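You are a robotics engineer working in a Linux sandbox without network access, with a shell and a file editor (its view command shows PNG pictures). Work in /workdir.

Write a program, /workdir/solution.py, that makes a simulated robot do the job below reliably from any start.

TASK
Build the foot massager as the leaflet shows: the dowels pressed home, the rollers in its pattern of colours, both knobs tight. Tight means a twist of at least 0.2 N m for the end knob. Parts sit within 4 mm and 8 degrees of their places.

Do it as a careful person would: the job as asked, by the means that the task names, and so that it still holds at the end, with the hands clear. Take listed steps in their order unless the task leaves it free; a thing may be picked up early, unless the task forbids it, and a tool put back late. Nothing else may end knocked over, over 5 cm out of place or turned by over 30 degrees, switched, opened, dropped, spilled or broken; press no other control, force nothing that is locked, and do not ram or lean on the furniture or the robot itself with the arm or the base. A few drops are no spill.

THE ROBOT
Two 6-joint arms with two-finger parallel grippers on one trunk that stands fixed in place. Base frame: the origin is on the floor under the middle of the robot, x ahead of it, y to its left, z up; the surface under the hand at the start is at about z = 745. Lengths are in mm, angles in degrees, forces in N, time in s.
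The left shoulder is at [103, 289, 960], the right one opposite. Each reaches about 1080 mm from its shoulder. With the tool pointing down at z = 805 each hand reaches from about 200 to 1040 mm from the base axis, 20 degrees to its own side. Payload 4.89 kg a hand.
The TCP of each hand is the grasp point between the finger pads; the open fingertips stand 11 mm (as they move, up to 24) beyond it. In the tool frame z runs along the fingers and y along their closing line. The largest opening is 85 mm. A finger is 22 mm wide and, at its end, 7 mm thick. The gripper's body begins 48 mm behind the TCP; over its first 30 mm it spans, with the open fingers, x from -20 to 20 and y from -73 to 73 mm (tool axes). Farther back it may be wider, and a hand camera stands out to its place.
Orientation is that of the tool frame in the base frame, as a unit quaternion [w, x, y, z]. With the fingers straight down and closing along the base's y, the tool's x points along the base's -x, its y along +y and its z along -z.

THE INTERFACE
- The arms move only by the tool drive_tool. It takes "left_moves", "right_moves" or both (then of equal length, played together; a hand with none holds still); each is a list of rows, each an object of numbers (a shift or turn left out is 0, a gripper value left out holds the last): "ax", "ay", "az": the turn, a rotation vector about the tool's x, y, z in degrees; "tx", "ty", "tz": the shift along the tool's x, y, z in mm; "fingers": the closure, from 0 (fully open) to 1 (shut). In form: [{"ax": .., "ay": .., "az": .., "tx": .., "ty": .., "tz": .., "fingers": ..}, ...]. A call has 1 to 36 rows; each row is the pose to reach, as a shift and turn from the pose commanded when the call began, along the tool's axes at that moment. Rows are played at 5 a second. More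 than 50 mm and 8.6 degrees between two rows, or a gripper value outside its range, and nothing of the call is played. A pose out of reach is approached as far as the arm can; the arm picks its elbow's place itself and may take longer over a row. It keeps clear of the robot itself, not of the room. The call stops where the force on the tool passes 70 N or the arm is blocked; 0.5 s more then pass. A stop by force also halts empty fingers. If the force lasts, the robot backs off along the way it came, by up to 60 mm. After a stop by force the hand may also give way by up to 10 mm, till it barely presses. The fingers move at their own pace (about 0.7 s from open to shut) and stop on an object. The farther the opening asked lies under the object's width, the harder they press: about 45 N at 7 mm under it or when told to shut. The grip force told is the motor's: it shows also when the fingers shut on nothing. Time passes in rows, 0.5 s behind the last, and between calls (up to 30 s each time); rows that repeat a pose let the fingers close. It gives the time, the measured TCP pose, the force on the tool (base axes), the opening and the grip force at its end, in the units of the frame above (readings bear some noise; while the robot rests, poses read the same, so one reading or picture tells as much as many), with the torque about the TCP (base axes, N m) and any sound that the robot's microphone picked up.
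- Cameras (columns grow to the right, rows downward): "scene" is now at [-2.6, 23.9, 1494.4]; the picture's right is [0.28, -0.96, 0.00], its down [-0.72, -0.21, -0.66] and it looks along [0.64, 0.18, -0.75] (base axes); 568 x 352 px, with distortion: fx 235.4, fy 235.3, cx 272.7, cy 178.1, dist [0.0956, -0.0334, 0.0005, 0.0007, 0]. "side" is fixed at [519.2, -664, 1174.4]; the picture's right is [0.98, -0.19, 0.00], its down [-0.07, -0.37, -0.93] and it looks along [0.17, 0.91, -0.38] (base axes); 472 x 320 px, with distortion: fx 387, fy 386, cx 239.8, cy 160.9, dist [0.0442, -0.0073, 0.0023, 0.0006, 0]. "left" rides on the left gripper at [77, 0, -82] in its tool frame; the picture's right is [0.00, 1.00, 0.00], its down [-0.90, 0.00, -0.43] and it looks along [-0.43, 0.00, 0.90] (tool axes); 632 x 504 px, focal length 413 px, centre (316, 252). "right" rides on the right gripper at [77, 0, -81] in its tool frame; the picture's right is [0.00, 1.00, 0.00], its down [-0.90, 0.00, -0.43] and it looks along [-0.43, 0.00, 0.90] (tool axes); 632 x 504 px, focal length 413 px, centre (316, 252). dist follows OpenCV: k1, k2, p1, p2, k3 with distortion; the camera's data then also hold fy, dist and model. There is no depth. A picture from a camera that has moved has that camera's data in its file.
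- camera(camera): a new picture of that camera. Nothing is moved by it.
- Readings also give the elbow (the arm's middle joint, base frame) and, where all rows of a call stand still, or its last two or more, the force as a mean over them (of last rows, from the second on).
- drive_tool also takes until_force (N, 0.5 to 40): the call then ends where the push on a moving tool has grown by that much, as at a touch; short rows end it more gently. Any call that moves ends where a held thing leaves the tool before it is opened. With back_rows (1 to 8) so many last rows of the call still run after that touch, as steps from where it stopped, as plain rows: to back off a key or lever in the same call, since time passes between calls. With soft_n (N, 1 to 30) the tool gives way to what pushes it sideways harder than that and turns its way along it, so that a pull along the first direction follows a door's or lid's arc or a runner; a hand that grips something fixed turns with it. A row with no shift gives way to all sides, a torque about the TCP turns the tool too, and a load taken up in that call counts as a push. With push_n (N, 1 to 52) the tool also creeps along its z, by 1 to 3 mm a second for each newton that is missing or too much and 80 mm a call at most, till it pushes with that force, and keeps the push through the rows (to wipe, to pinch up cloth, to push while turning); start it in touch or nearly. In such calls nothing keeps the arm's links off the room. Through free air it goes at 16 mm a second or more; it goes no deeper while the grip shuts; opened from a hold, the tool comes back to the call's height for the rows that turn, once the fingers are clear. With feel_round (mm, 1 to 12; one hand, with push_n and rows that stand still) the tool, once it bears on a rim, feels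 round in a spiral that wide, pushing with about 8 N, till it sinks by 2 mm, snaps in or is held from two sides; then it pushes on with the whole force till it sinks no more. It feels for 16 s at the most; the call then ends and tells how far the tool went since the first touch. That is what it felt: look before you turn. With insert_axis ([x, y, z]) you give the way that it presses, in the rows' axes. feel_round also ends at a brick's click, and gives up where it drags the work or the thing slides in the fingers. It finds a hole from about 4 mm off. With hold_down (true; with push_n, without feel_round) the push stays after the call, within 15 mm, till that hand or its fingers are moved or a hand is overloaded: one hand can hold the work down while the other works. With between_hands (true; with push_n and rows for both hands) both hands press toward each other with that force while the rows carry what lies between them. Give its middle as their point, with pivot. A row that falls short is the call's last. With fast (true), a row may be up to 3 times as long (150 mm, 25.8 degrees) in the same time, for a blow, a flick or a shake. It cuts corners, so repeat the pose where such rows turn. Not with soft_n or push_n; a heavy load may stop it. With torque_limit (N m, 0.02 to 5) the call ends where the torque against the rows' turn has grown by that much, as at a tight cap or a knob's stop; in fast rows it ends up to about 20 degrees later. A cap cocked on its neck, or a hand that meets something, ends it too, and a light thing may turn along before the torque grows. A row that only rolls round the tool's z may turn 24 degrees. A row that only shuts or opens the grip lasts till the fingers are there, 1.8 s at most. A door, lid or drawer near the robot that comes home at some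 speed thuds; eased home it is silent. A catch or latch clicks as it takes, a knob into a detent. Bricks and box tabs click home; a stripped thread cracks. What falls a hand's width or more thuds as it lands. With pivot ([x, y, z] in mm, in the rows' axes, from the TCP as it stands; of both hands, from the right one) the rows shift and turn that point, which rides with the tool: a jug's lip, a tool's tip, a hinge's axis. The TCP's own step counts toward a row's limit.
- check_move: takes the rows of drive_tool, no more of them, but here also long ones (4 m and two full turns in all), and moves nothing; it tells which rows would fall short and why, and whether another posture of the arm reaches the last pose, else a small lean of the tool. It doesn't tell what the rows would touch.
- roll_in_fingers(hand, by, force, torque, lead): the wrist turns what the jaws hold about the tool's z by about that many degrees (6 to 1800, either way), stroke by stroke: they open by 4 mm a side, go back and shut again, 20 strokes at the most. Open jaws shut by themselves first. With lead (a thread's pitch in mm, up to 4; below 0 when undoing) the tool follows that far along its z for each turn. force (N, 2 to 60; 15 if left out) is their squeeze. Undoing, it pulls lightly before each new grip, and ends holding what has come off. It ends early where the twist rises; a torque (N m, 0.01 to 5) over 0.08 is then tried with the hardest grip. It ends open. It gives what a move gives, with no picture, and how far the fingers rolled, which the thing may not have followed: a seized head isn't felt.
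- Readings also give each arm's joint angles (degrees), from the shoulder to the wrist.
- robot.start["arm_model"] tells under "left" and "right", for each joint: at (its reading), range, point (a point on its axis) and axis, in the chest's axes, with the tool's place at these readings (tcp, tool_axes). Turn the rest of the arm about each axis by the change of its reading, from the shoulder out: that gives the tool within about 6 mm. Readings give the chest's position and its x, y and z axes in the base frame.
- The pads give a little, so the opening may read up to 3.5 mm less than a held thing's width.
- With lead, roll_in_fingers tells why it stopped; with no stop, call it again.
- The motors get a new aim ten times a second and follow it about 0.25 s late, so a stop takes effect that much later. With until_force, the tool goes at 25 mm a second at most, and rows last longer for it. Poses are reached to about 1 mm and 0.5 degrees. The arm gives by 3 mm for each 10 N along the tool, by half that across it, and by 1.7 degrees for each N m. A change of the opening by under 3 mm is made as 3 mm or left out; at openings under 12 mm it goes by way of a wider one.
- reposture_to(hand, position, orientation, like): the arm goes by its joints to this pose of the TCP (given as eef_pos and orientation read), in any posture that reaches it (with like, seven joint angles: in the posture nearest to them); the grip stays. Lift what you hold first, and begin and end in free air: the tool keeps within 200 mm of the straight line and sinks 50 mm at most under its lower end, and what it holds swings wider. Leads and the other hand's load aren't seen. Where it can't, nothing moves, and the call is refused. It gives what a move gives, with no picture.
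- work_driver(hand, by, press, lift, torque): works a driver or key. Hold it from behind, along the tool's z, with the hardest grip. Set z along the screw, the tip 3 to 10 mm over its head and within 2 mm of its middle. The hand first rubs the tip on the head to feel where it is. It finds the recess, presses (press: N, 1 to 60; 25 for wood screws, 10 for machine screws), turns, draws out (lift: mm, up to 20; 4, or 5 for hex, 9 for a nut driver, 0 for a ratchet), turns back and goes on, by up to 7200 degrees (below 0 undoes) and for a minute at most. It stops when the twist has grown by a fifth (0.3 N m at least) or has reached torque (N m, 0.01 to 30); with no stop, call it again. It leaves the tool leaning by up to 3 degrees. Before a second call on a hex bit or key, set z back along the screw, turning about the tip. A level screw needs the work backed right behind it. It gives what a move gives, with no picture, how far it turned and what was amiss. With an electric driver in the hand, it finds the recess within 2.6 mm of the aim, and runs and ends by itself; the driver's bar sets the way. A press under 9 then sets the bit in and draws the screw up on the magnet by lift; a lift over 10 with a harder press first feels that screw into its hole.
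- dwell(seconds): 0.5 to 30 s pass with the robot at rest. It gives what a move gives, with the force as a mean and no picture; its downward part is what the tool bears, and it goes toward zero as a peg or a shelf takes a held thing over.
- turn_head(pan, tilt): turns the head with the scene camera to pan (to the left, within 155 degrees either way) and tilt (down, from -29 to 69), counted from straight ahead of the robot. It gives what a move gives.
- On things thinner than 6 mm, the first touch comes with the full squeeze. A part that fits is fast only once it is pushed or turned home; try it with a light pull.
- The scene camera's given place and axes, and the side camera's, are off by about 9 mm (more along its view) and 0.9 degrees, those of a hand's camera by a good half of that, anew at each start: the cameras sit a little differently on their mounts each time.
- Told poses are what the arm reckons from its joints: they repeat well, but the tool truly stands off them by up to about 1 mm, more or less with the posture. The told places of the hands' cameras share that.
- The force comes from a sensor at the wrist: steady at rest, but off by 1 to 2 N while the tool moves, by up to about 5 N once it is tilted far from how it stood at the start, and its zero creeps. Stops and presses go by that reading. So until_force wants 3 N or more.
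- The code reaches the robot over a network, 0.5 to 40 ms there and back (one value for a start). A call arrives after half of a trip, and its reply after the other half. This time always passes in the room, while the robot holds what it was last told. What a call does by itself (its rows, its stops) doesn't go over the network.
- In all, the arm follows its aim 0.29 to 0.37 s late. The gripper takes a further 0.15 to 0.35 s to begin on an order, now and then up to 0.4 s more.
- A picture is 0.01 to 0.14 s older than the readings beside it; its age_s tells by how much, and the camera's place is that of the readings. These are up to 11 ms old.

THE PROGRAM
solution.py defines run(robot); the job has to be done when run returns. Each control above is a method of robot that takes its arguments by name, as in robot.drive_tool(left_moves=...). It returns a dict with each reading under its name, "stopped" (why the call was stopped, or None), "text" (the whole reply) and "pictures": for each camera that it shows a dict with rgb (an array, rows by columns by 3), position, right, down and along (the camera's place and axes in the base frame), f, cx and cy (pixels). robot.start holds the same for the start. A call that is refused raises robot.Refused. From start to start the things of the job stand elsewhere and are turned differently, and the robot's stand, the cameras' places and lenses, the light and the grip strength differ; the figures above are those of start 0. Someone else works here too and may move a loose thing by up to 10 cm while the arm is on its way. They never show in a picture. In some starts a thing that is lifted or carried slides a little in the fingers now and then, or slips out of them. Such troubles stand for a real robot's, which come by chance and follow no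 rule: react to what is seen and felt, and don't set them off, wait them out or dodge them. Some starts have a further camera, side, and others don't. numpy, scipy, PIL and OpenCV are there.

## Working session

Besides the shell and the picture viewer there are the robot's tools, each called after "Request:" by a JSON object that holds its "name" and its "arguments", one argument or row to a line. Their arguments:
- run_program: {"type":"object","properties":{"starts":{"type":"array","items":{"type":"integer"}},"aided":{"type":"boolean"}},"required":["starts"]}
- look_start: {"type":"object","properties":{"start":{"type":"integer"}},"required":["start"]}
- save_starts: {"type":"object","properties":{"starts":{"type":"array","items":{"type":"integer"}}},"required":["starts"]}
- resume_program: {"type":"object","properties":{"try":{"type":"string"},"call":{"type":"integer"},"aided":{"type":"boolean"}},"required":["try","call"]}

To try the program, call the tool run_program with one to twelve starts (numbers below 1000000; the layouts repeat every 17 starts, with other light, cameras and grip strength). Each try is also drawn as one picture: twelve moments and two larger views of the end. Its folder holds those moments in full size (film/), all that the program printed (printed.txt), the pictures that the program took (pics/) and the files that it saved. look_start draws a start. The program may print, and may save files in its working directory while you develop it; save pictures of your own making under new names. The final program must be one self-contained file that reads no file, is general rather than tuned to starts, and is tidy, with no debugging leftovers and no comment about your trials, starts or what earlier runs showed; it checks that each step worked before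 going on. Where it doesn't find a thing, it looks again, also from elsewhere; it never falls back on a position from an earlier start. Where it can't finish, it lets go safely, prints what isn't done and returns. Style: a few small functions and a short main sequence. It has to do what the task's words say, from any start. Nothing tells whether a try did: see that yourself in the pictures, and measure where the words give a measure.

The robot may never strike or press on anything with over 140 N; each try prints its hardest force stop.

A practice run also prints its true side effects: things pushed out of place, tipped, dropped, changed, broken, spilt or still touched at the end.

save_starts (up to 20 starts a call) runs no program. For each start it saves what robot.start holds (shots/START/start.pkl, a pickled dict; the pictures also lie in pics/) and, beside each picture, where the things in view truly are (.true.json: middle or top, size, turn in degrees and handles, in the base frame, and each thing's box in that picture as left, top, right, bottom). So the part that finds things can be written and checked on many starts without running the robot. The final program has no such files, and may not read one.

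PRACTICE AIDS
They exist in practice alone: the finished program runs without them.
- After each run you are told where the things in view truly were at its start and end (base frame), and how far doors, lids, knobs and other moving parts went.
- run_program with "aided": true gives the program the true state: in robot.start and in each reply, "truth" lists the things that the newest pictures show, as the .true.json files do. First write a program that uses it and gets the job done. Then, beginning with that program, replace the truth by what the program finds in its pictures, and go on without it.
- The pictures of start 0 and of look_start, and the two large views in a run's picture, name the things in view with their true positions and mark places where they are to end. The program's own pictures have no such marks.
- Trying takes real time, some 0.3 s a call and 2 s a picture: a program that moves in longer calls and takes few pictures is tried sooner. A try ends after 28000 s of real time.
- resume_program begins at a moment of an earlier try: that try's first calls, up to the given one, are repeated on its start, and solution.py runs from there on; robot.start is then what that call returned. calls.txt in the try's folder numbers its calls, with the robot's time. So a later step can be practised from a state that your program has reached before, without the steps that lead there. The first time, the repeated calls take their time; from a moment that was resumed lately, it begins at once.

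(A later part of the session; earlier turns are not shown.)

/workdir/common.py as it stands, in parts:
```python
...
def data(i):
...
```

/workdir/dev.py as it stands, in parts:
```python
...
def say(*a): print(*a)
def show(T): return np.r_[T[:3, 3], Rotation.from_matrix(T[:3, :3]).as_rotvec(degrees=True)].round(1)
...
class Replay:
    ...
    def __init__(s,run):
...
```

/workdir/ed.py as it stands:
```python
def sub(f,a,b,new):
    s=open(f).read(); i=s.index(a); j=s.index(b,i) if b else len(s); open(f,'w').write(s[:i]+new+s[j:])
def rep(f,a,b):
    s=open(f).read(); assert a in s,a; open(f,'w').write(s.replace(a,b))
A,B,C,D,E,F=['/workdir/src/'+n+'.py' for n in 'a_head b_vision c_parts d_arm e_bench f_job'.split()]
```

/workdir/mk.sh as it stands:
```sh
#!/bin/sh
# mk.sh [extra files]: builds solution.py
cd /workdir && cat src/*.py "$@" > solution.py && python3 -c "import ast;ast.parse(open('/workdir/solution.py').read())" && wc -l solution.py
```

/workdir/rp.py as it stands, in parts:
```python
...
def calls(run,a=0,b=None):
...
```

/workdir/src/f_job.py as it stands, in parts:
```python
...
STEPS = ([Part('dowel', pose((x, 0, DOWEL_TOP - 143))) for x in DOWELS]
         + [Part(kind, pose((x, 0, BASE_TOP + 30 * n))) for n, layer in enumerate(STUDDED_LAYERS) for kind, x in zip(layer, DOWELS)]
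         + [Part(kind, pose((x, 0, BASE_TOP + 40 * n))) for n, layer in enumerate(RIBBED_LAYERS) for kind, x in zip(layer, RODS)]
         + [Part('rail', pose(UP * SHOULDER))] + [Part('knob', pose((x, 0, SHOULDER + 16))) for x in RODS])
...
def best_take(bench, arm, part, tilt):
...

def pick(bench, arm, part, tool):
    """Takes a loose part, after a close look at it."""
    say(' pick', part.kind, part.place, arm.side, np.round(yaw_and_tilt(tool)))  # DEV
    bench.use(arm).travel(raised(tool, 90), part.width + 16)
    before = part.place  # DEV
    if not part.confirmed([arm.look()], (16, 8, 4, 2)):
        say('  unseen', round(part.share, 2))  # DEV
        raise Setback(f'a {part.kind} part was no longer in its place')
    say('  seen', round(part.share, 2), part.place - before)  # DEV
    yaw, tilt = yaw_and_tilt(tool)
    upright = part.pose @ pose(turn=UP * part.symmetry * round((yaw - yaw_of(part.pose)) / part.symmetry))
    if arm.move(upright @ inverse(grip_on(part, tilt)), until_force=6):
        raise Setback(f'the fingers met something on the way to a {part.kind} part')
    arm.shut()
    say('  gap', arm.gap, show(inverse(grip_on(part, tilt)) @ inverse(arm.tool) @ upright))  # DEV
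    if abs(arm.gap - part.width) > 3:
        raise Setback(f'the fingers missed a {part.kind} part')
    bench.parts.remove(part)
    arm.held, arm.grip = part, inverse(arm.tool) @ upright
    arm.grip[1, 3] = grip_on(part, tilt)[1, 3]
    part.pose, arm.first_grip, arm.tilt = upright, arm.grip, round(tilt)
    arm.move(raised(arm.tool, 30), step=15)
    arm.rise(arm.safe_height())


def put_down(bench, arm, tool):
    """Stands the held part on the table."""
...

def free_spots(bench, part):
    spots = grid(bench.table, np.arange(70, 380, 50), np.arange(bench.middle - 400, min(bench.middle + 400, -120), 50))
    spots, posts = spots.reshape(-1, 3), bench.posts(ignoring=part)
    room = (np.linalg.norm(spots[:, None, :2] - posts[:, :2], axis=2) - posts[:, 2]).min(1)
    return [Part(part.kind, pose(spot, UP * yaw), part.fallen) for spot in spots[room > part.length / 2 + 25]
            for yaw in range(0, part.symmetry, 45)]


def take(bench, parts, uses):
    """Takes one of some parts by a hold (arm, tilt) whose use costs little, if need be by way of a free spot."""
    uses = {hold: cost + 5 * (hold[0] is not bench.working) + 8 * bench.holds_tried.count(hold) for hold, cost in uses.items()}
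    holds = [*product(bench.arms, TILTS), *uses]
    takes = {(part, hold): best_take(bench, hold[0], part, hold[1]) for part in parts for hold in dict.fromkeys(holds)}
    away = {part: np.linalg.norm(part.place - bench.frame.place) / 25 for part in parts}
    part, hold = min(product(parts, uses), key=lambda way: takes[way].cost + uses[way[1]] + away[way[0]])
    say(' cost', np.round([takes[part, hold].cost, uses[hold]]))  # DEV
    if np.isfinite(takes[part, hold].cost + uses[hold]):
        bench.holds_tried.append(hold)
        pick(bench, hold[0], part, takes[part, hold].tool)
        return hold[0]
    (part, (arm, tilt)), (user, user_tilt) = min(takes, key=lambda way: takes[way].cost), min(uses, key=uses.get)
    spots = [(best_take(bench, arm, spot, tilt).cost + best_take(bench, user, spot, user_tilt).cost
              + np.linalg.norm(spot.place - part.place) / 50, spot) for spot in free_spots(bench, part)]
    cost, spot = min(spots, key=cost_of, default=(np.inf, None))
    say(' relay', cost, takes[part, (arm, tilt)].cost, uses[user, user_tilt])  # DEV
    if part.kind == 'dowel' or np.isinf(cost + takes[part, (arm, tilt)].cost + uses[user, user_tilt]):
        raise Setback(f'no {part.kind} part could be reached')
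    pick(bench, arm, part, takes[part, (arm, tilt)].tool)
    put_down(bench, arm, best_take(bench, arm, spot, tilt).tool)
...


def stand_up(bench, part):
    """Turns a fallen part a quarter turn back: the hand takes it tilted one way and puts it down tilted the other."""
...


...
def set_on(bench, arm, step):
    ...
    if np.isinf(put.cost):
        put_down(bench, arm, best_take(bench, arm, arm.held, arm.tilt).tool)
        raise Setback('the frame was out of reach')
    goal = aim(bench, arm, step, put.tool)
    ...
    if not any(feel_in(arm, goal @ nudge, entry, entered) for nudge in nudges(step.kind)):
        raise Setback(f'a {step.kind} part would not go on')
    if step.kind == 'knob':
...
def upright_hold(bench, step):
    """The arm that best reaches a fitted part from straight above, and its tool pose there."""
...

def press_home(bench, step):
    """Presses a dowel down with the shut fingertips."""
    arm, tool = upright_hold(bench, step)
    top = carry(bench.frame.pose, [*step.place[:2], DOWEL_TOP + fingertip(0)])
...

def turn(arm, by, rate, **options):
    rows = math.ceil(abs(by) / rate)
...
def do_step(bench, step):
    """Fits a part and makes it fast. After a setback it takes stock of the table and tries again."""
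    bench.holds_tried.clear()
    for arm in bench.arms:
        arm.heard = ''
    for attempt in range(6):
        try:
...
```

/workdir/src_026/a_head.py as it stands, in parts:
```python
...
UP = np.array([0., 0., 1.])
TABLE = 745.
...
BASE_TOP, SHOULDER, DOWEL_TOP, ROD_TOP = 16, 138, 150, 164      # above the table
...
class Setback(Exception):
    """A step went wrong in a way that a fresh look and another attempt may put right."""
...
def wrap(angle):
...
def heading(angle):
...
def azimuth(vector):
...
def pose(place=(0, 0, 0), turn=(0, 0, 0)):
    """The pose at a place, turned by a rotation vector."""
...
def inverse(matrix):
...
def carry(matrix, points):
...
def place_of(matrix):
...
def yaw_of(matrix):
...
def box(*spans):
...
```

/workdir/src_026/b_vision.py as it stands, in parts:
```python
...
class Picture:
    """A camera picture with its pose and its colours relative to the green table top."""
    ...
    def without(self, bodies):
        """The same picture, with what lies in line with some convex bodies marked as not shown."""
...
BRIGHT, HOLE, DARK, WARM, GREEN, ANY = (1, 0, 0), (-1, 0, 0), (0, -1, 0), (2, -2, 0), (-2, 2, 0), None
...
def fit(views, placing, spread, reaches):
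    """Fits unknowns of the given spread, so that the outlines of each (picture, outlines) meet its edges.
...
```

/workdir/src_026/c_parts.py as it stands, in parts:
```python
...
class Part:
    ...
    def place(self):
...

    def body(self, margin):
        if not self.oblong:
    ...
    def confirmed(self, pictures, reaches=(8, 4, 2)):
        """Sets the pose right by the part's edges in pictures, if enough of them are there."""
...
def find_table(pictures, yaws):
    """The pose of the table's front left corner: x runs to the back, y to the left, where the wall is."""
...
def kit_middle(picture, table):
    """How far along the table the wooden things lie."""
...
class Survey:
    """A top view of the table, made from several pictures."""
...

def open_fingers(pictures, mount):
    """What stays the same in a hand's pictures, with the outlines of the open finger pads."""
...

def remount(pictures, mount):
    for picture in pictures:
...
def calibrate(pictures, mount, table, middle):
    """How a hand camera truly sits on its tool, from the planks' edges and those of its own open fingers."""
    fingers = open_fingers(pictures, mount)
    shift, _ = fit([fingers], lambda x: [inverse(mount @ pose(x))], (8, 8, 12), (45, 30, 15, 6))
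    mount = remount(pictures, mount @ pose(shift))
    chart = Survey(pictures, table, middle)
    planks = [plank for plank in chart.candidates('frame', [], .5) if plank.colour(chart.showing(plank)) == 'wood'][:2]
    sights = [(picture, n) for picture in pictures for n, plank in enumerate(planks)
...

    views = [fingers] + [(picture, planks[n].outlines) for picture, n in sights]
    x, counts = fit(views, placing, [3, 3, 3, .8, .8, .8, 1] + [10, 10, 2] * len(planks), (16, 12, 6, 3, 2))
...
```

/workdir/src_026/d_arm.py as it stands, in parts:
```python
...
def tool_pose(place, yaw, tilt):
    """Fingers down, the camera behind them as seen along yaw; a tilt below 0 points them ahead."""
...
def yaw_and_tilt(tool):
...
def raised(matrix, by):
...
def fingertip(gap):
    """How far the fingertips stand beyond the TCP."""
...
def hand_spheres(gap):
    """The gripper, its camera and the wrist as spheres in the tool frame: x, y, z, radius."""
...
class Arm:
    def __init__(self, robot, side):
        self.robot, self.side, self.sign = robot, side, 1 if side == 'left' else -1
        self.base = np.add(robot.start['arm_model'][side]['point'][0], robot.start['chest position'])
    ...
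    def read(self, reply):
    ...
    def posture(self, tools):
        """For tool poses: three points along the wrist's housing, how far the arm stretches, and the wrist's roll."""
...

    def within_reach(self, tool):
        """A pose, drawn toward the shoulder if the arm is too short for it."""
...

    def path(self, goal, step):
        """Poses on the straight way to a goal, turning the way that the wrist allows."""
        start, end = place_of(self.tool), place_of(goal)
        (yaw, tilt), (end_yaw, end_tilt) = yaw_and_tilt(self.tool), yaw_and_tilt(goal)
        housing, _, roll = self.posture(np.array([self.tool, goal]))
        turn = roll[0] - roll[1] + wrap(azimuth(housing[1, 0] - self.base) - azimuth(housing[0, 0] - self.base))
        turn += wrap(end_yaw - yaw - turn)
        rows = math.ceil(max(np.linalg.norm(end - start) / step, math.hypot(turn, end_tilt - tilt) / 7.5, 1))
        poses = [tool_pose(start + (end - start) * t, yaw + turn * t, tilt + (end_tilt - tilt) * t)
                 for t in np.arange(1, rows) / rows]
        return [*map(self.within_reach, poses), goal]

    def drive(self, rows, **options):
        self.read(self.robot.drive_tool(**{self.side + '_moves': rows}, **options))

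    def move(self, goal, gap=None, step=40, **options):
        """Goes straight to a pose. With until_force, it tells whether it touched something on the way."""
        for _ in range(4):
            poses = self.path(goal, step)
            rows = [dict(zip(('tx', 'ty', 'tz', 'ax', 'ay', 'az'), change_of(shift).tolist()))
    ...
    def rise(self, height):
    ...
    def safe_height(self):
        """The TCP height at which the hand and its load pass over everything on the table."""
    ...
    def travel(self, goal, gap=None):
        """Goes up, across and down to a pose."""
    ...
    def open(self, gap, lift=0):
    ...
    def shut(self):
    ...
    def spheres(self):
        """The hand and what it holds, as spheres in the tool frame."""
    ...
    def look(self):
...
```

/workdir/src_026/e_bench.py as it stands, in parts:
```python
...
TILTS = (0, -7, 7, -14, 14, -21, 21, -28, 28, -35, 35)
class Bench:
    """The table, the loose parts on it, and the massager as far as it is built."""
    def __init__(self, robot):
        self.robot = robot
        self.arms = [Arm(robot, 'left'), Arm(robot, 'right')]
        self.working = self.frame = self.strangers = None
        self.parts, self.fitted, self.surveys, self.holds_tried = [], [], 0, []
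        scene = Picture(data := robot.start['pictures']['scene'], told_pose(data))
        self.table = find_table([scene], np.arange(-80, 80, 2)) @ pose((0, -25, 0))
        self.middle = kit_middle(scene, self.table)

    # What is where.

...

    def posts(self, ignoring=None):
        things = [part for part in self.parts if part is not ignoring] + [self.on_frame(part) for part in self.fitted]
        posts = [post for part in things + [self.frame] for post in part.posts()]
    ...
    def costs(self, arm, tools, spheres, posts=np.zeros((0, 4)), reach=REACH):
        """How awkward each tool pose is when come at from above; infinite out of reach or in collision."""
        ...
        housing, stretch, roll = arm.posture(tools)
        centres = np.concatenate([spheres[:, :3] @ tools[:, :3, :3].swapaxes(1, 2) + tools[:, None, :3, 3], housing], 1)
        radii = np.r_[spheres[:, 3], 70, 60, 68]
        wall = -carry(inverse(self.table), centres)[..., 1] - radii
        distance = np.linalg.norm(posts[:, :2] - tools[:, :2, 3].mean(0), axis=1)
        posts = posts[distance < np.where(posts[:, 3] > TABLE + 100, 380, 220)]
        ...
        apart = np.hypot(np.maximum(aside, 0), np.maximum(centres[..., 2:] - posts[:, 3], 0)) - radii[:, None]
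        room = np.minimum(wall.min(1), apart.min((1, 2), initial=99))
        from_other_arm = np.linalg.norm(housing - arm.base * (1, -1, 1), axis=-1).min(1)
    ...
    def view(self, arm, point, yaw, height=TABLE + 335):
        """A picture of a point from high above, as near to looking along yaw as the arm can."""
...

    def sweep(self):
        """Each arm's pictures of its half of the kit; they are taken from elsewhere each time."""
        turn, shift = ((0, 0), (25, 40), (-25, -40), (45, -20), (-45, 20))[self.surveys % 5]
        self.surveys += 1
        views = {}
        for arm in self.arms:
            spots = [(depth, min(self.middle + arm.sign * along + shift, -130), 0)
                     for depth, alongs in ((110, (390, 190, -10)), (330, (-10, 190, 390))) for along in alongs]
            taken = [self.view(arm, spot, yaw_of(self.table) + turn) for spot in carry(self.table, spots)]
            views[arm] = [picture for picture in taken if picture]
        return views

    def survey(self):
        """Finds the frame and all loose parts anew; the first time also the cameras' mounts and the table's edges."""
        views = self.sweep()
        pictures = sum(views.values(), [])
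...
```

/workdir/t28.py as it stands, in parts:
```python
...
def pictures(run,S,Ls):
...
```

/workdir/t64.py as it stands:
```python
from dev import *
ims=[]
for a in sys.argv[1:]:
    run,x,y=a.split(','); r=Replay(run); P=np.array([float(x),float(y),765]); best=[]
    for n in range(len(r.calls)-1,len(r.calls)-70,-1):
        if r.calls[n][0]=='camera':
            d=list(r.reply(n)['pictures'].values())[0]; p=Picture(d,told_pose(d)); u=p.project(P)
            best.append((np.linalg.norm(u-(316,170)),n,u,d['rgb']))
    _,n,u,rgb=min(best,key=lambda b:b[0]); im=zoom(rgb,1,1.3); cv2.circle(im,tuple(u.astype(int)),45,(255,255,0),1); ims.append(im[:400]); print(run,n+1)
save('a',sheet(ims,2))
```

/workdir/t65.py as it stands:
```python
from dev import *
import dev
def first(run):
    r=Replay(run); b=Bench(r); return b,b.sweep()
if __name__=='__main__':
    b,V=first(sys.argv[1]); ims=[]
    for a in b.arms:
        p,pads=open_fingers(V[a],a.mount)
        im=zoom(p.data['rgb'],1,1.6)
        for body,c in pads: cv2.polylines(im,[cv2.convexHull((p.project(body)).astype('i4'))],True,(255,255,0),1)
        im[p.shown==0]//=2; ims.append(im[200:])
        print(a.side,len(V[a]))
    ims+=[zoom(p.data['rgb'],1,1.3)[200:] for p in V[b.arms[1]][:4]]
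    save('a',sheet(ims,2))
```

View /workdir/v/a.png

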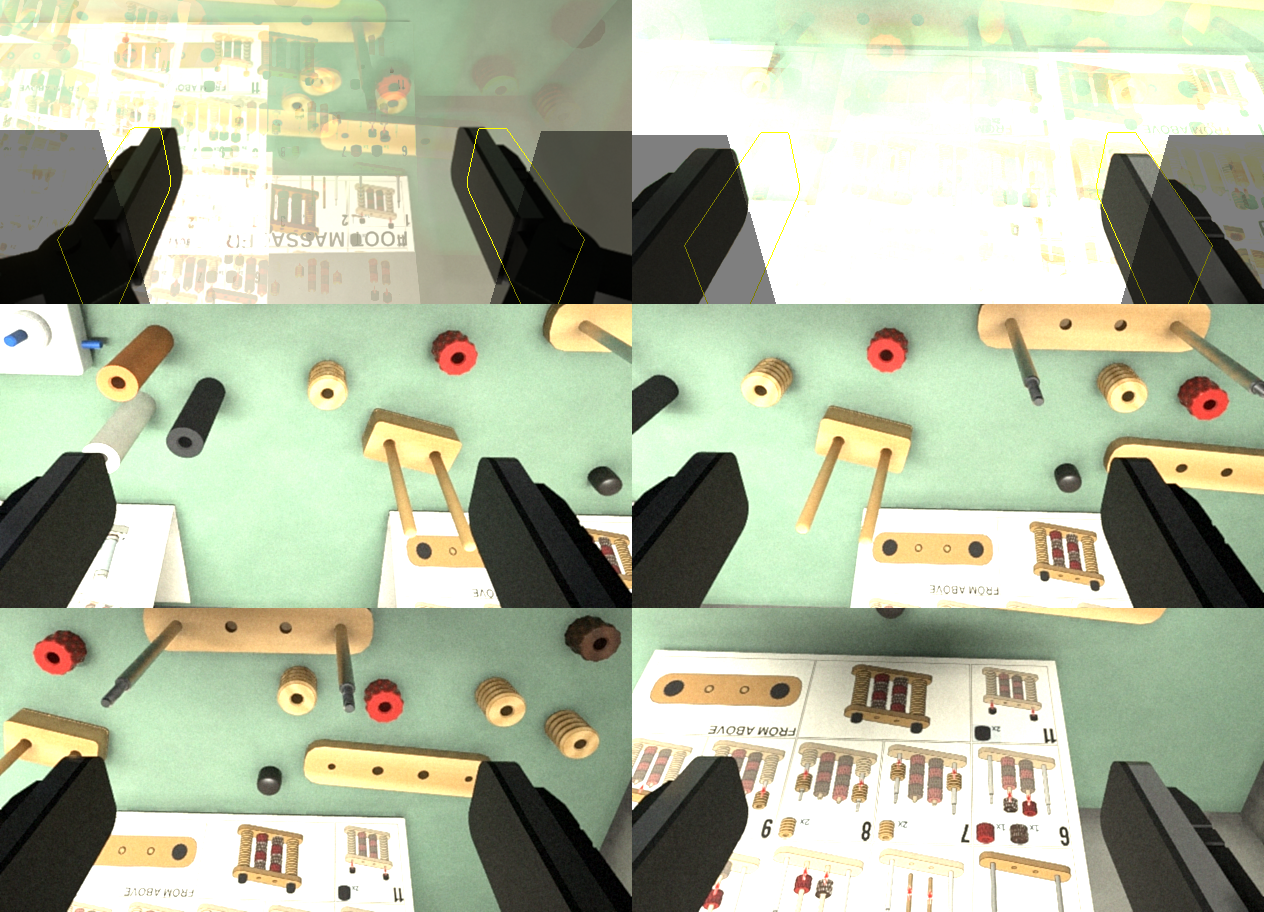

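```bash
cd /workdir && python3 - <<'E'
from ed import *
sub(C,"def open_fingers","def remount",'''def open_fingers(steady, mount):
    """A hand's picture as taken from a mount, with the outlines of the open finger pads."""
    knuckles = [box((-15, 15), (side * inner, side * 80), (front, -60))
                for side in (1, -1) for inner, front in ((38, -22), (54, 2))]
    tip = [(sign * (8 + 2.8 * math.cos(a)), 8 + 2.8 * math.sin(a)) for a in np.linspace(0, 1.57, 5) for sign in (1, -1)]
    pads = [(np.array([[x, side * y, z] for x, z in tip + [(10.8, -26), (-10.8, -26)] for y in (42.75, 49.3)]), DARK)
            for side in (1, -1)]
    steady.pose = mount
    return steady.without(knuckles), pads


def by_fingers(steady, mount):
    """Shifts a camera's mount to where it sees the finger pads; also tells how many of their edge points agree."""
    shift, counts = fit([open_fingers(steady, mount)], lambda x: [inverse(mount @ pose(x))], (6, 6, 10), (30, 15, 6, 3))
    return mount @ pose(shift), counts[0][:, 0].min()


''')
sub(C,"    fingers = open_fingers(pictures, mount)\n","    chart = Survey(pictures, table, middle)\n    planks = [plank",'''    steady = Picture(dict(pictures[0].data, rgb=np.percentile([picture.data['rgb'] for picture in pictures], 70, axis=0)), mount)
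    guesses = box((-8, 0, 8), (-8, 0, 8), (-14, 0, 14))
    told = mount  # DEV
    mount = remount(pictures, max((by_fingers(steady, mount @ pose(guess)) for guess in guesses), key=lambda fit: fit[1])[0])
    shift = place_of(inverse(told) @ mount)  # DEV
''')
rep(C,"views = [fingers] + [","views = [open_fingers(steady, mount)] + [")
E
cat > t66.py <<'E'
from t65 import *
import dev,io,contextlib
rng=np.random.default_rng(1)
for run in sys.argv[1:]:
    try: b,V=first(run)
    except BaseException as e: print(run,'no',repr(e)[:40]); continue
    out=[]
    for a in b.arms:
        res=[]
        for k in range(2):
            log=[]; dev.__dict__['say']=lambda *x:log.append(x)
            m=a.mount@(pose(rng.normal(size=3)*(4,4,6)) if k else pose())
            t=time.time()
            try: m=calibrate(V[a],m,b.table,b.middle); res.append(m)
            except Setback as e: out.append(str(e)); break
            if not k: out+=[a.side[0],show(inverse(a.mount)@m),log[0][-2],log[0][-1],'%.0fs'%(time.time()-t)]
        if len(res)==2: out+=['d',abs(show(inverse(res[0])@res[1])[:3]).max()]
    print(run[4:],*out,flush=True)
E
(python3 t66.py $(cd runs; ls -d 028_*) > /tmp/a.txt 2>&1 &  python3 t66.py $(cd runs; ls -d 026_* 020_*) > /tmp/b.txt 2>&1; wait); cat /tmp/a.txt /tmp/b.txt | cut -c1-200
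```

```text
start39 l [-2.  -0.2  1.3  0.6  0.2 -0. ] 0.97 [150 182] 1s d 0.0 r [-0.   2.8 -0.5 -0.4 -0.1 -0.2] 0.95 [141 180] 1s d 0.0
start40 l [ 4.2 -0.1  3.  -0.3 -0.7  0.2] 0.95 [135 181] 1s d 0.0 r [-2.5 -4.   6.2 -0.4 -0.  -0.3] 0.95 [161 204] 1s d 0.0
start41 l [ 4.4  9.1 -0.4 -0.1  0.4 -0. ] 0.97 [143 170] 1s d 0.0 r [ 1.1  4.1 -2.4 -0.2  0.2  0.5] 0.96 [146 169] 1s d 0.0
start42 l [ 7.2  2.  -5.4  0.3 -0.1  0.5] 0.96 [120 161] 1s d 0.0 r [ 0.5 -0.5  5.5 -0.1  0.2 -0.3] 0.94 [159 197] 1s d 0.0
start44 l [-1.6  0.8  3.8 -0.1 -0.2 -0.2] 0.97 [156 187] 1s d 0.0 r [-0.9  0.2  4.5  0.5 -0.3 -0.2] 0.96 [154 191] 1s d 0.0
start45 l [-1.5 -5.8  1.6  0.1 -0.2  0.1] 0.97 [152 187] 1s d 0.0 r [-1.  -1.1 -9.1  0.2 -0.2 -0.4] 0.96 [133 158] 1s d 0.0
start47 l [-2.9 -1.6  0.7  0.4  0.1  0.2] 0.96 [146 183] 1s d 0.0 r [-0.7 -0.7  3.  -0.1 -0.3  0.2] 0.93 [152 192] 1s d 0.0
start48 l [ 4.4 -1.3  1.4 -0.2 -0.3  0.4] 0.96 [155 179] 1s d 0.0 r [ 1.  -2.9 -3.7 -0.2  0.3  0.4] 0.96 [149 174] 1s d 0.0
start49 l [  1.   -3.3 -11.   -0.2  -0.6   0.7] 0.96 [122 156] 1s d 0.0 r [-1.3 -3.2  4.9  0.2 -0.1 -0. ] 0.95 [155 196] 1s d 0.0
start52 l [ -0.2  -0.5 -13.9   0.5   0.4   0.2] 0.96 [120 151] 1s d 0.0 r [ 6.3  0.6 17.6  0.3 -0.4 -0.7] 0.94 [168 221] 1s d 0.0
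start13 l [-0.  -7.3  6.2  0.5  0.3  0.1] 0.96 [149 190] 1s d 0.0 r [-2.  -1.  -1.9  0.1  0.4  0.5] 0.93 [132 175] 1s d 0.0
start14 l [-3.1 -2.6  0.3 -0.  -0.1 -0.5] 0.96 [146 182] 1s d 0.0 r [ 3.9  2.5 -7.8 -0.5 -0.1 -0.2] 0.95 [128 160] 1s d 0.0
start15 l [-5.  -1.   0.5 -0.2 -0.6 -0.4] 0.97 [144 183] 1s d 0.0 r [ -4.6   2.1 -15.1  -0.2   0.    0.8] 0.97 [119 142] 1s d 0.0
start6 l [-1.1  3.2  2.8  0.6  0.2 -0.4] 0.92 [148 185] 1s d 0.0 r [-2.2  0.2  1.7 -0.2  0.5  0.4] 0.96 [148 187] 1s d 0.0
start8 l [-0.7  5.3  4.6 -0.2 -0.2 -0.1] 0.96 [149 186] 1s d 0.0 r [-2.5  2.7  9.1 -0.1 -0.3  0.3] 0.94 [168 205] 1s d 0.0
start34 l [-4.6  1.8  7.3  0.4 -0.   0.3] 0.96 [161 201] 1s d 0.0 r [-1.4 -1.5 -0.1  0.3  0.  -0. ] 0.96 [154 182] 1s d 0.0
start35 l [-3.5 -3.1 -5.9  0.7  0.2  0.1] 0.97 [136 167] 1s d 0.0 r [ 0.1 -4.5 -1.8 -0.3  0.1  0.2] 0.95 [145 176] 1s d 0.0
start36 l [ 2.5 -6.3  0.6 -0.1 -0.4 -0. ] 0.96 [149 187] 1s d 0.0 r [ 2.4 -0.7  3.5 -0.   0.4  0.4] 0.94 [154 185] 1s d 0.2
start37 l [-0.8 -0.5  7.3 -0.6 -0.3  0. ] 0.95 [146 194] 1s d 0.0 r [  0.8   2.1 -11.3  -0.1  -0.2  -0.2] 0.95 [122 155] 1s d 0.0
start38 l [ 3.   4.3  7.6 -0.2  0.1  0.3] 0.94 [156 196] 1s d 0.0 r [ 2.2 -1.6  7.3  0.4  0.5  0.3] 0.95 [165 207] 1s d 0.0
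start43 l [-1.3  0.2  1.5  0.4 -0.1 -0.7] 0.97 [148 184] 1s d 0.0 r [-4.2 -0.2  8.5  0.  -0.1  0.1] 0.94 [150 201] 1s d 0.0
start46 l [-0.7 -0.2  2.8  0.1 -0.4  0.9] 0.96 [150 186] 1s d 0.0 r [ 3.  -0.6 -4.8 -0.5  0.2 -0.3] 0.95 [134 169] 1s d 0.0
start50 l [-3.8 -3.6 -5.3  0.1  0.2  0.2] 0.97 [147 167] 1s d 0.0 r [-2.4  2.5  0.2  0.5 -0.3  0.4] 0.96 [144 181] 1s d 0.0
```

```bash
cd /workdir && python3 - <<'E'
from ed import *
# parts
rep(C,"    def body(self, margin):",'''    def regarded(self, turn):
        """The same part with its axes turned by quarters, so that one that lies can also be held by its ends."""
        other, change = copy(self), pose(turn=UP * turn)
        other.pose, other.outlines = self.pose @ change, [(carry(inverse(change), body), cue) for body, cue in self.outlines]
        if turn % 180:
            other.length, other.width = self.width, self.length
        return other

    def body(self, margin):''')
# arm
rep(D,'''    def __init__(self, robot, side):
        self.robot, self.side, self.sign = robot, side, 1 if side == 'left' else -1''','''    def __init__(self, robot, side, table):
        self.robot, self.side, self.sign, self.table = robot, side, 1 if side == 'left' else -1, table''')
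rep(D,"    def within_reach(self, tool):",'''    def bulk(self, tools, spheres):
        """For tool poses: the centres and radii of the hand's and the wrist's spheres, and their room to the wall."""
        hand = spheres[:, :3] @ tools[:, :3, :3].swapaxes(1, 2) + tools[:, None, :3, 3]
        centres, radii = np.concatenate([hand, self.posture(tools)[0]], 1), np.r_[spheres[:, 3], 70, 60, 68]
        return centres, radii, (-carry(inverse(self.table), centres)[..., 1] - radii).min(1)

    def within_reach(self, tool):''')
sub(D,"    def path(self","    def drive(",'''    def path(self, goal, step):
        """Poses on the straight way to a goal, turning the way that the wrist allows and swerving from the wall."""
        start, end = place_of(self.tool), place_of(goal)
        (yaw, tilt), (end_yaw, end_tilt) = yaw_and_tilt(self.tool), yaw_and_tilt(goal)
        housing, _, roll = self.posture(np.array([self.tool, goal]))
        turn = roll[0] - roll[1] + wrap(azimuth(housing[1, 0] - self.base) - azimuth(housing[0, 0] - self.base))
        turn += wrap(end_yaw - yaw - turn)
        rows = math.ceil(max(np.linalg.norm(end - start) / step, math.hypot(turn, end_tilt - tilt) / 7.5, 1))
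        for count in rows, 3 * rows:
            poses = np.array([tool_pose(start + (end - start) * t, yaw + turn * t, tilt + (end_tilt - tilt) * t)
                              for t in np.linspace(0, 1, count + 1)])
            room = self.bulk(poses, self.spheres())[2]
            lacking = np.maximum(min(room[0], room[-1], 5) - room, 0)
            if lacking.max() < 1:
                break
        poses[:, :3, 3] -= np.outer(lacking, self.table[:3, 1])
        return [*map(self.within_reach, poses[1:-1]), goal]

''')
# bench
rep(E,'''        self.arms = [Arm(robot, 'left'), Arm(robot, 'right')]
        self.working = self.frame = self.strangers = None''','''        self.working = self.frame = self.strangers = self.sought = None''')
rep(E,'''        self.middle = kit_middle(scene, self.table)
''','''        self.middle = kit_middle(scene, self.table)
        self.arms = [Arm(robot, side, self.table) for side in ('left', 'right')]
''')
rep(E,"things = [part for part in self.parts if part is not ignoring] + [","things = self.others(ignoring) + [")
rep(E,"    def posts(self, ignoring=None):",'''    def others(self, part):
        return [other for other in self.parts if not part or np.linalg.norm(other.place - part.place) > 12]

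    def posts(self, ignoring=None):''')
sub(E,"        centres = np.concatenate([spheres","        distance =","        centres, radii, wall = arm.bulk(tools, spheres)\n")
rep(E,"np.minimum(wall.min(1), apart","np.minimum(wall, apart")
rep(E,"            self.table = find_table(","            self.table[:] = find_table(")
sub(E,"    def sweep(self):","    def survey(",'''    def sweep(self):
        """Each arm's pictures of its half of the kit, from elsewhere each time, and of a sought place from all round."""
        turn, shift = ((0, 0), (25, 40), (-25, -40), (45, -20), (-45, 20))[self.surveys % 5]
        self.surveys += 1
        views = {}
        for arm in self.arms:
            spots = [*carry(self.table, [(depth, min(self.middle + arm.sign * along + shift, -130), 0)
                                         for depth, alongs in ((110, (390, 190, -10)), (330, (-10, 190, 390))) for along in alongs])]
            if self.sought is not None and arm.sign * (carry(inverse(self.table), self.sought)[1] - self.middle) > 0:
                spots += [self.sought + 100 * heading(turn + angle) for angle in range(0, 360, 72)]
            taken = [self.view(arm, spot, yaw_of(self.table) + turn) for spot in spots]
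            views[arm] = [picture for picture in taken if picture]
        return views

''')
# job
sub(F,"def pick(","    yaw, tilt = yaw_and_tilt(tool)\n    upright",'''def close_looks(bench, arm, part, tool):
    """Pictures of a part: first from over it, then from two other sides, since something tall may hide it."""
    yield arm.look()
    yield from filter(None, (bench.view(arm, part.place, yaw_and_tilt(tool)[0] + turn, TABLE + 240) for turn in (90, -90)))


def pick(bench, arm, part, tool):
    """Takes a loose part, after a close look at it."""
    say(' pick', part.kind, part.fallen, part.place, arm.side, np.round(yaw_and_tilt(tool)))  # DEV
    above, others = raised(tool, 90), bench.others(part)
    bench.use(arm).travel(above, part.width + 16)
    before = part.place  # DEV
    if not any(part.confirmed([picture], (16, 8, 4, 2)) for picture in close_looks(bench, arm, part, tool)):
        say('  unseen', round(part.share, 2))  # DEV
        raise Setback(f'a {part.kind} part was no longer in its place')
    say('  seen', round(part.share, 2), part.place - before)  # DEV
    if arm.tool[2, 3] > above[2, 3] + 10:
        arm.travel(above, part.width + 16)
''')
rep(F,"    bench.parts.remove(part)\n    arm.held, arm.grip = part,","    bench.parts, arm.held, arm.grip = others, part,")
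sub(F,"def take(","def stand_up",'''def relay(bench, parts, user, user_tilt):
    """Moves one of some parts, by whatever hold gets it, to a free spot where an arm can take it with a tilt."""
    ways = [(best_take(bench, arm, part.regarded(turn), tilt).cost + 8 * bench.holds_tried.count((arm, tilt)), part, turn, arm, tilt)
            for part in parts for turn in range(0, 360, 90 if part.fallen == 1 else 360) for arm in bench.arms for tilt in TILTS]
    cost, part, turn, arm, tilt = min(ways, key=cost_of)
    spots = [(best_take(bench, arm, spot.regarded(turn), tilt).cost + best_take(bench, user, spot, user_tilt).cost
              + np.linalg.norm(spot.place - part.place) / 50, spot) for spot in free_spots(bench, part) if np.isfinite(cost)]
    spot_cost, spot = min(spots, key=cost_of, default=(np.inf, None))
    say(' relay', turn, cost, spot_cost)  # DEV
    bench.sought = part.place
    if part.kind == 'dowel' or np.isinf(spot_cost):
        raise Setback(f'no {part.kind} part could be reached')
    bench.holds_tried.append((arm, tilt))
    pick(bench, arm, part.regarded(turn), best_take(bench, arm, part.regarded(turn), tilt).tool)
    put_down(bench, arm, best_take(bench, arm, spot.regarded(turn), tilt).tool)
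    bench.parts[-1], bench.sought = bench.parts[-1].regarded(-turn), None
    return bench.parts[-1]


def take(bench, parts, uses):
    """Takes one of some parts by a hold (arm, tilt) whose use costs little, if need be by way of a free spot."""
    uses = {hold: cost + 5 * (hold[0] is not bench.working) + 8 * bench.holds_tried.count(hold)
            for hold, cost in uses.items() if np.isfinite(cost)}
    if not uses:
        raise Setback('the frame was out of reach')
    ways = [(best_take(bench, arm, part, tilt).cost + use + np.linalg.norm(part.place - bench.frame.place) / 25, part, arm, tilt)
            for part in parts for (arm, tilt), use in uses.items()]
    cost, part, arm, tilt = min(ways, key=cost_of)
    say(' cost', np.round(cost))  # DEV
    if np.isinf(cost):
        arm, tilt = min(uses, key=uses.get)
        part = relay(bench, parts, arm, tilt)
    bench.holds_tried.append((arm, tilt))
    pick(bench, arm, part, best_take(bench, arm, part, tilt).tool)
    return arm


''')
rep(F,"def free_spots(",'''def put_back(bench, arm):
    put_down(bench, arm, best_take(bench, arm, arm.held, arm.tilt).tool)


def free_spots(''')
rep(F,"        put_down(bench, arm, best_take(bench, arm, arm.held, arm.tilt).tool)\n        raise Setback('the frame was out of reach')","        put_back(bench, arm)\n        raise Setback('the frame was out of reach')")
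rep(F,"        raise Setback(f'a {step.kind} part would not go on')","""        if step.kind in ('red', 'brown', 'rail'):
            put_back(bench, arm)
            for dowel in STEPS[:2]:
                straighten(bench, dowel)
        raise Setback(f'a {step.kind} part would not go on')""")
sub(F,"def press_home(","def turn(",'''def on_dowel(bench, dowel):
    """The arm and the tool pose at which shut fingertips stand on a dowel that is home."""
    arm, tool = upright_hold(bench, dowel)
    return arm, pose(carry(bench.frame.pose, [*dowel.place[:2], DOWEL_TOP + fingertip(0)]) - place_of(tool)) @ tool


def press_home(bench, dowel):
    """Presses a dowel down with the shut fingertips, a little harder each time and without drifting aside."""
    arm, tool = on_dowel(bench, dowel)
    arm.travel(raised(tool, 20), 0)
    arm.move(raised(tool, -5), step=3, until_force=5)
    say('  touch', place_of(arm.tool) - place_of(tool), arm.force)  # DEV
    for _ in range(14):
        proud = arm.tool[2, 3] - tool[2, 3]
        if arm.force[2] > 48 or proud < -4:
            break
        arm.move(raised(tool, proud - 2.5))
        say('  press', place_of(arm.tool) - place_of(tool), arm.force, arm.heard)  # DEV
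    arm.move(raised(tool, 20))
    if proud < -4 or proud > 2.3 and not any('snap' in hand.heard for hand in bench.arms):
        raise Setback('a dowel did not go home')


def straighten(bench, dowel):
    """A dowel has play in its hole. A pinch at its top from two sides sets it upright."""
    arm, tool = on_dowel(bench, dowel)
    crossed = [tool @ pose(turn=UP * angle) for angle in (90, -90)]
    for pinch in tool, crossed[bench.costs(arm, crossed, hand_spheres(34)).argmin()]:
        arm.travel(raised(pinch, 15), 34)
        if not arm.move(raised(pinch, -9), until_force=6):
            arm.shut()
            say('  pinch', arm.gap, arm.force)  # DEV
            arm.open(34)
    arm.rise(arm.safe_height())


''')
rep(F,"                press_home(bench, step)\n","                press_home(bench, step)\n                straighten(bench, step)\n")
rep(F,"for attempt in range(6):","for attempt in range(10):")
rep(F,"    bench.holds_tried.clear()\n","    bench.holds_tried, bench.sought = [], None\n")
E
python3 - <<'E'
from dev import *
r=Replay('028_start44'); b=Bench(r); b.table[:]=b.table@pose((0,25,0)); a=b.arms[0]
a.read(r.calls[436][2]); print('contact room',a.bulk(a.tool[None],a.spheres())[2], yaw_and_tilt(a.tool), b.table[:2,3])
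a.read(r.calls[435][2]); g=tool_pose((780,540,985),-52,50); P=np.array([a.tool]+a.path(g,40))
print(a.bulk(P,a.spheres())[2].round()[::3], np.linalg.norm(np.diff(P[:,:3,3],axis=0),axis=1).max(), len(P))
E
```

```text
contact room [-62.21] (-3.4665408814940974, 10.797723256751253) [522.5 552.5]
[ -4. -27. -38. -43. -45. -46. -46. -45. -44. -43. -42. -40. -39. -38. -36. -35. -34. -33.] 13.394218868983657 52
```

```bash
cd /workdir && python3 - <<'E'
from ed import *
sub(D,"        for count in rows, 3 * rows:","    def drive(",'''        poses = np.array([tool_pose(start + (end - start) * t, yaw + turn * t, tilt + (end_tilt - tilt) * t)
                          for t in np.linspace(0, 1, 3 * rows + 1)])
        swerve = 0
        for _ in range(3):
            room = self.bulk(poses, self.spheres())[2]
            lacking = np.maximum(min(room[0], room[-1], 5) - room, 0)
            poses[:, :3, 3] -= np.outer(lacking, self.table[:3, 1])
            swerve += lacking.max()
        return [*map(self.within_reach, poses[3:-1:3] if swerve < 3 else poses[1:-1]), goal]

''')
E
cat > t67.py <<'E'
# checks all recorded free moves against the wall model and the new path
from dev import *
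for run in sys.argv[1:]:
    r=Replay(run); b=Bench(r); V=b.sweep if False else None
    b.table[:]=b.table@pose((0,25,0)); worst=(99,0); sw=0; big=0; arms={a.side:a for a in b.arms}
    for n,(name,kw,o) in enumerate(r.calls):
        for s,a in arms.items():
            if s+'_moves' in kw and len(kw[s+'_moves'])>3 and len(kw)==1 and 'tx' in kw[s+'_moves'][-1]:
                R=np.array([a.tool@pose([q[k] for k in('tx','ty','tz')],[q[k] for k in('ax','ay','az')]) for q in kw[s+'_moves']])
                old=a.bulk(R,a.spheres())[2].min(); P=np.array([a.tool]+a.path(R[-1],40)); new=a.bulk(P,a.spheres())[2].min()
                sw+=len(P)>1.5*len(R)+2; big=max(big,np.linalg.norm(np.diff(P[:,:3,3],axis=0),axis=1).max()); worst=min(worst,(round(old),round(new),n+1))
            if s+'_eef_pos' in o: a.read(o)
    print(run,'worst old/new',worst,'swerves',sw,'max step',round(big,1))
E
python3 t67.py $(cd runs; ls -d 028_*)
```

```text
028_start39 worst old/new (21, 20, 202) swerves 0 max step 40.0
028_start40 worst old/new (21, 21, 199) swerves 0 max step 40.0
028_start41 worst old/new (12, 12, 418) swerves 0 max step 40.0
028_start42 worst old/new (22, 22, 267) swerves 0 max step 39.9
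028_start44 worst old/new (-79, -26, 499) swerves 16 max step 40.0
028_start45 worst old/new (-8, -8, 222) swerves 0 max step 40.0
028_start47 worst old/new (21, 21, 164) swerves 0 max step 40.0
028_start48 worst old/new (6, 6, 283) swerves 0 max step 40.0
028_start49 worst old/new (10, 10, 492) swerves 0 max step 40.0
028_start52 worst old/new (26, 26, 29) swerves 0 max step 40.0
```

```bash
cd /workdir && ./mk.sh devlog.py
```

```text
1293 solution.py
```

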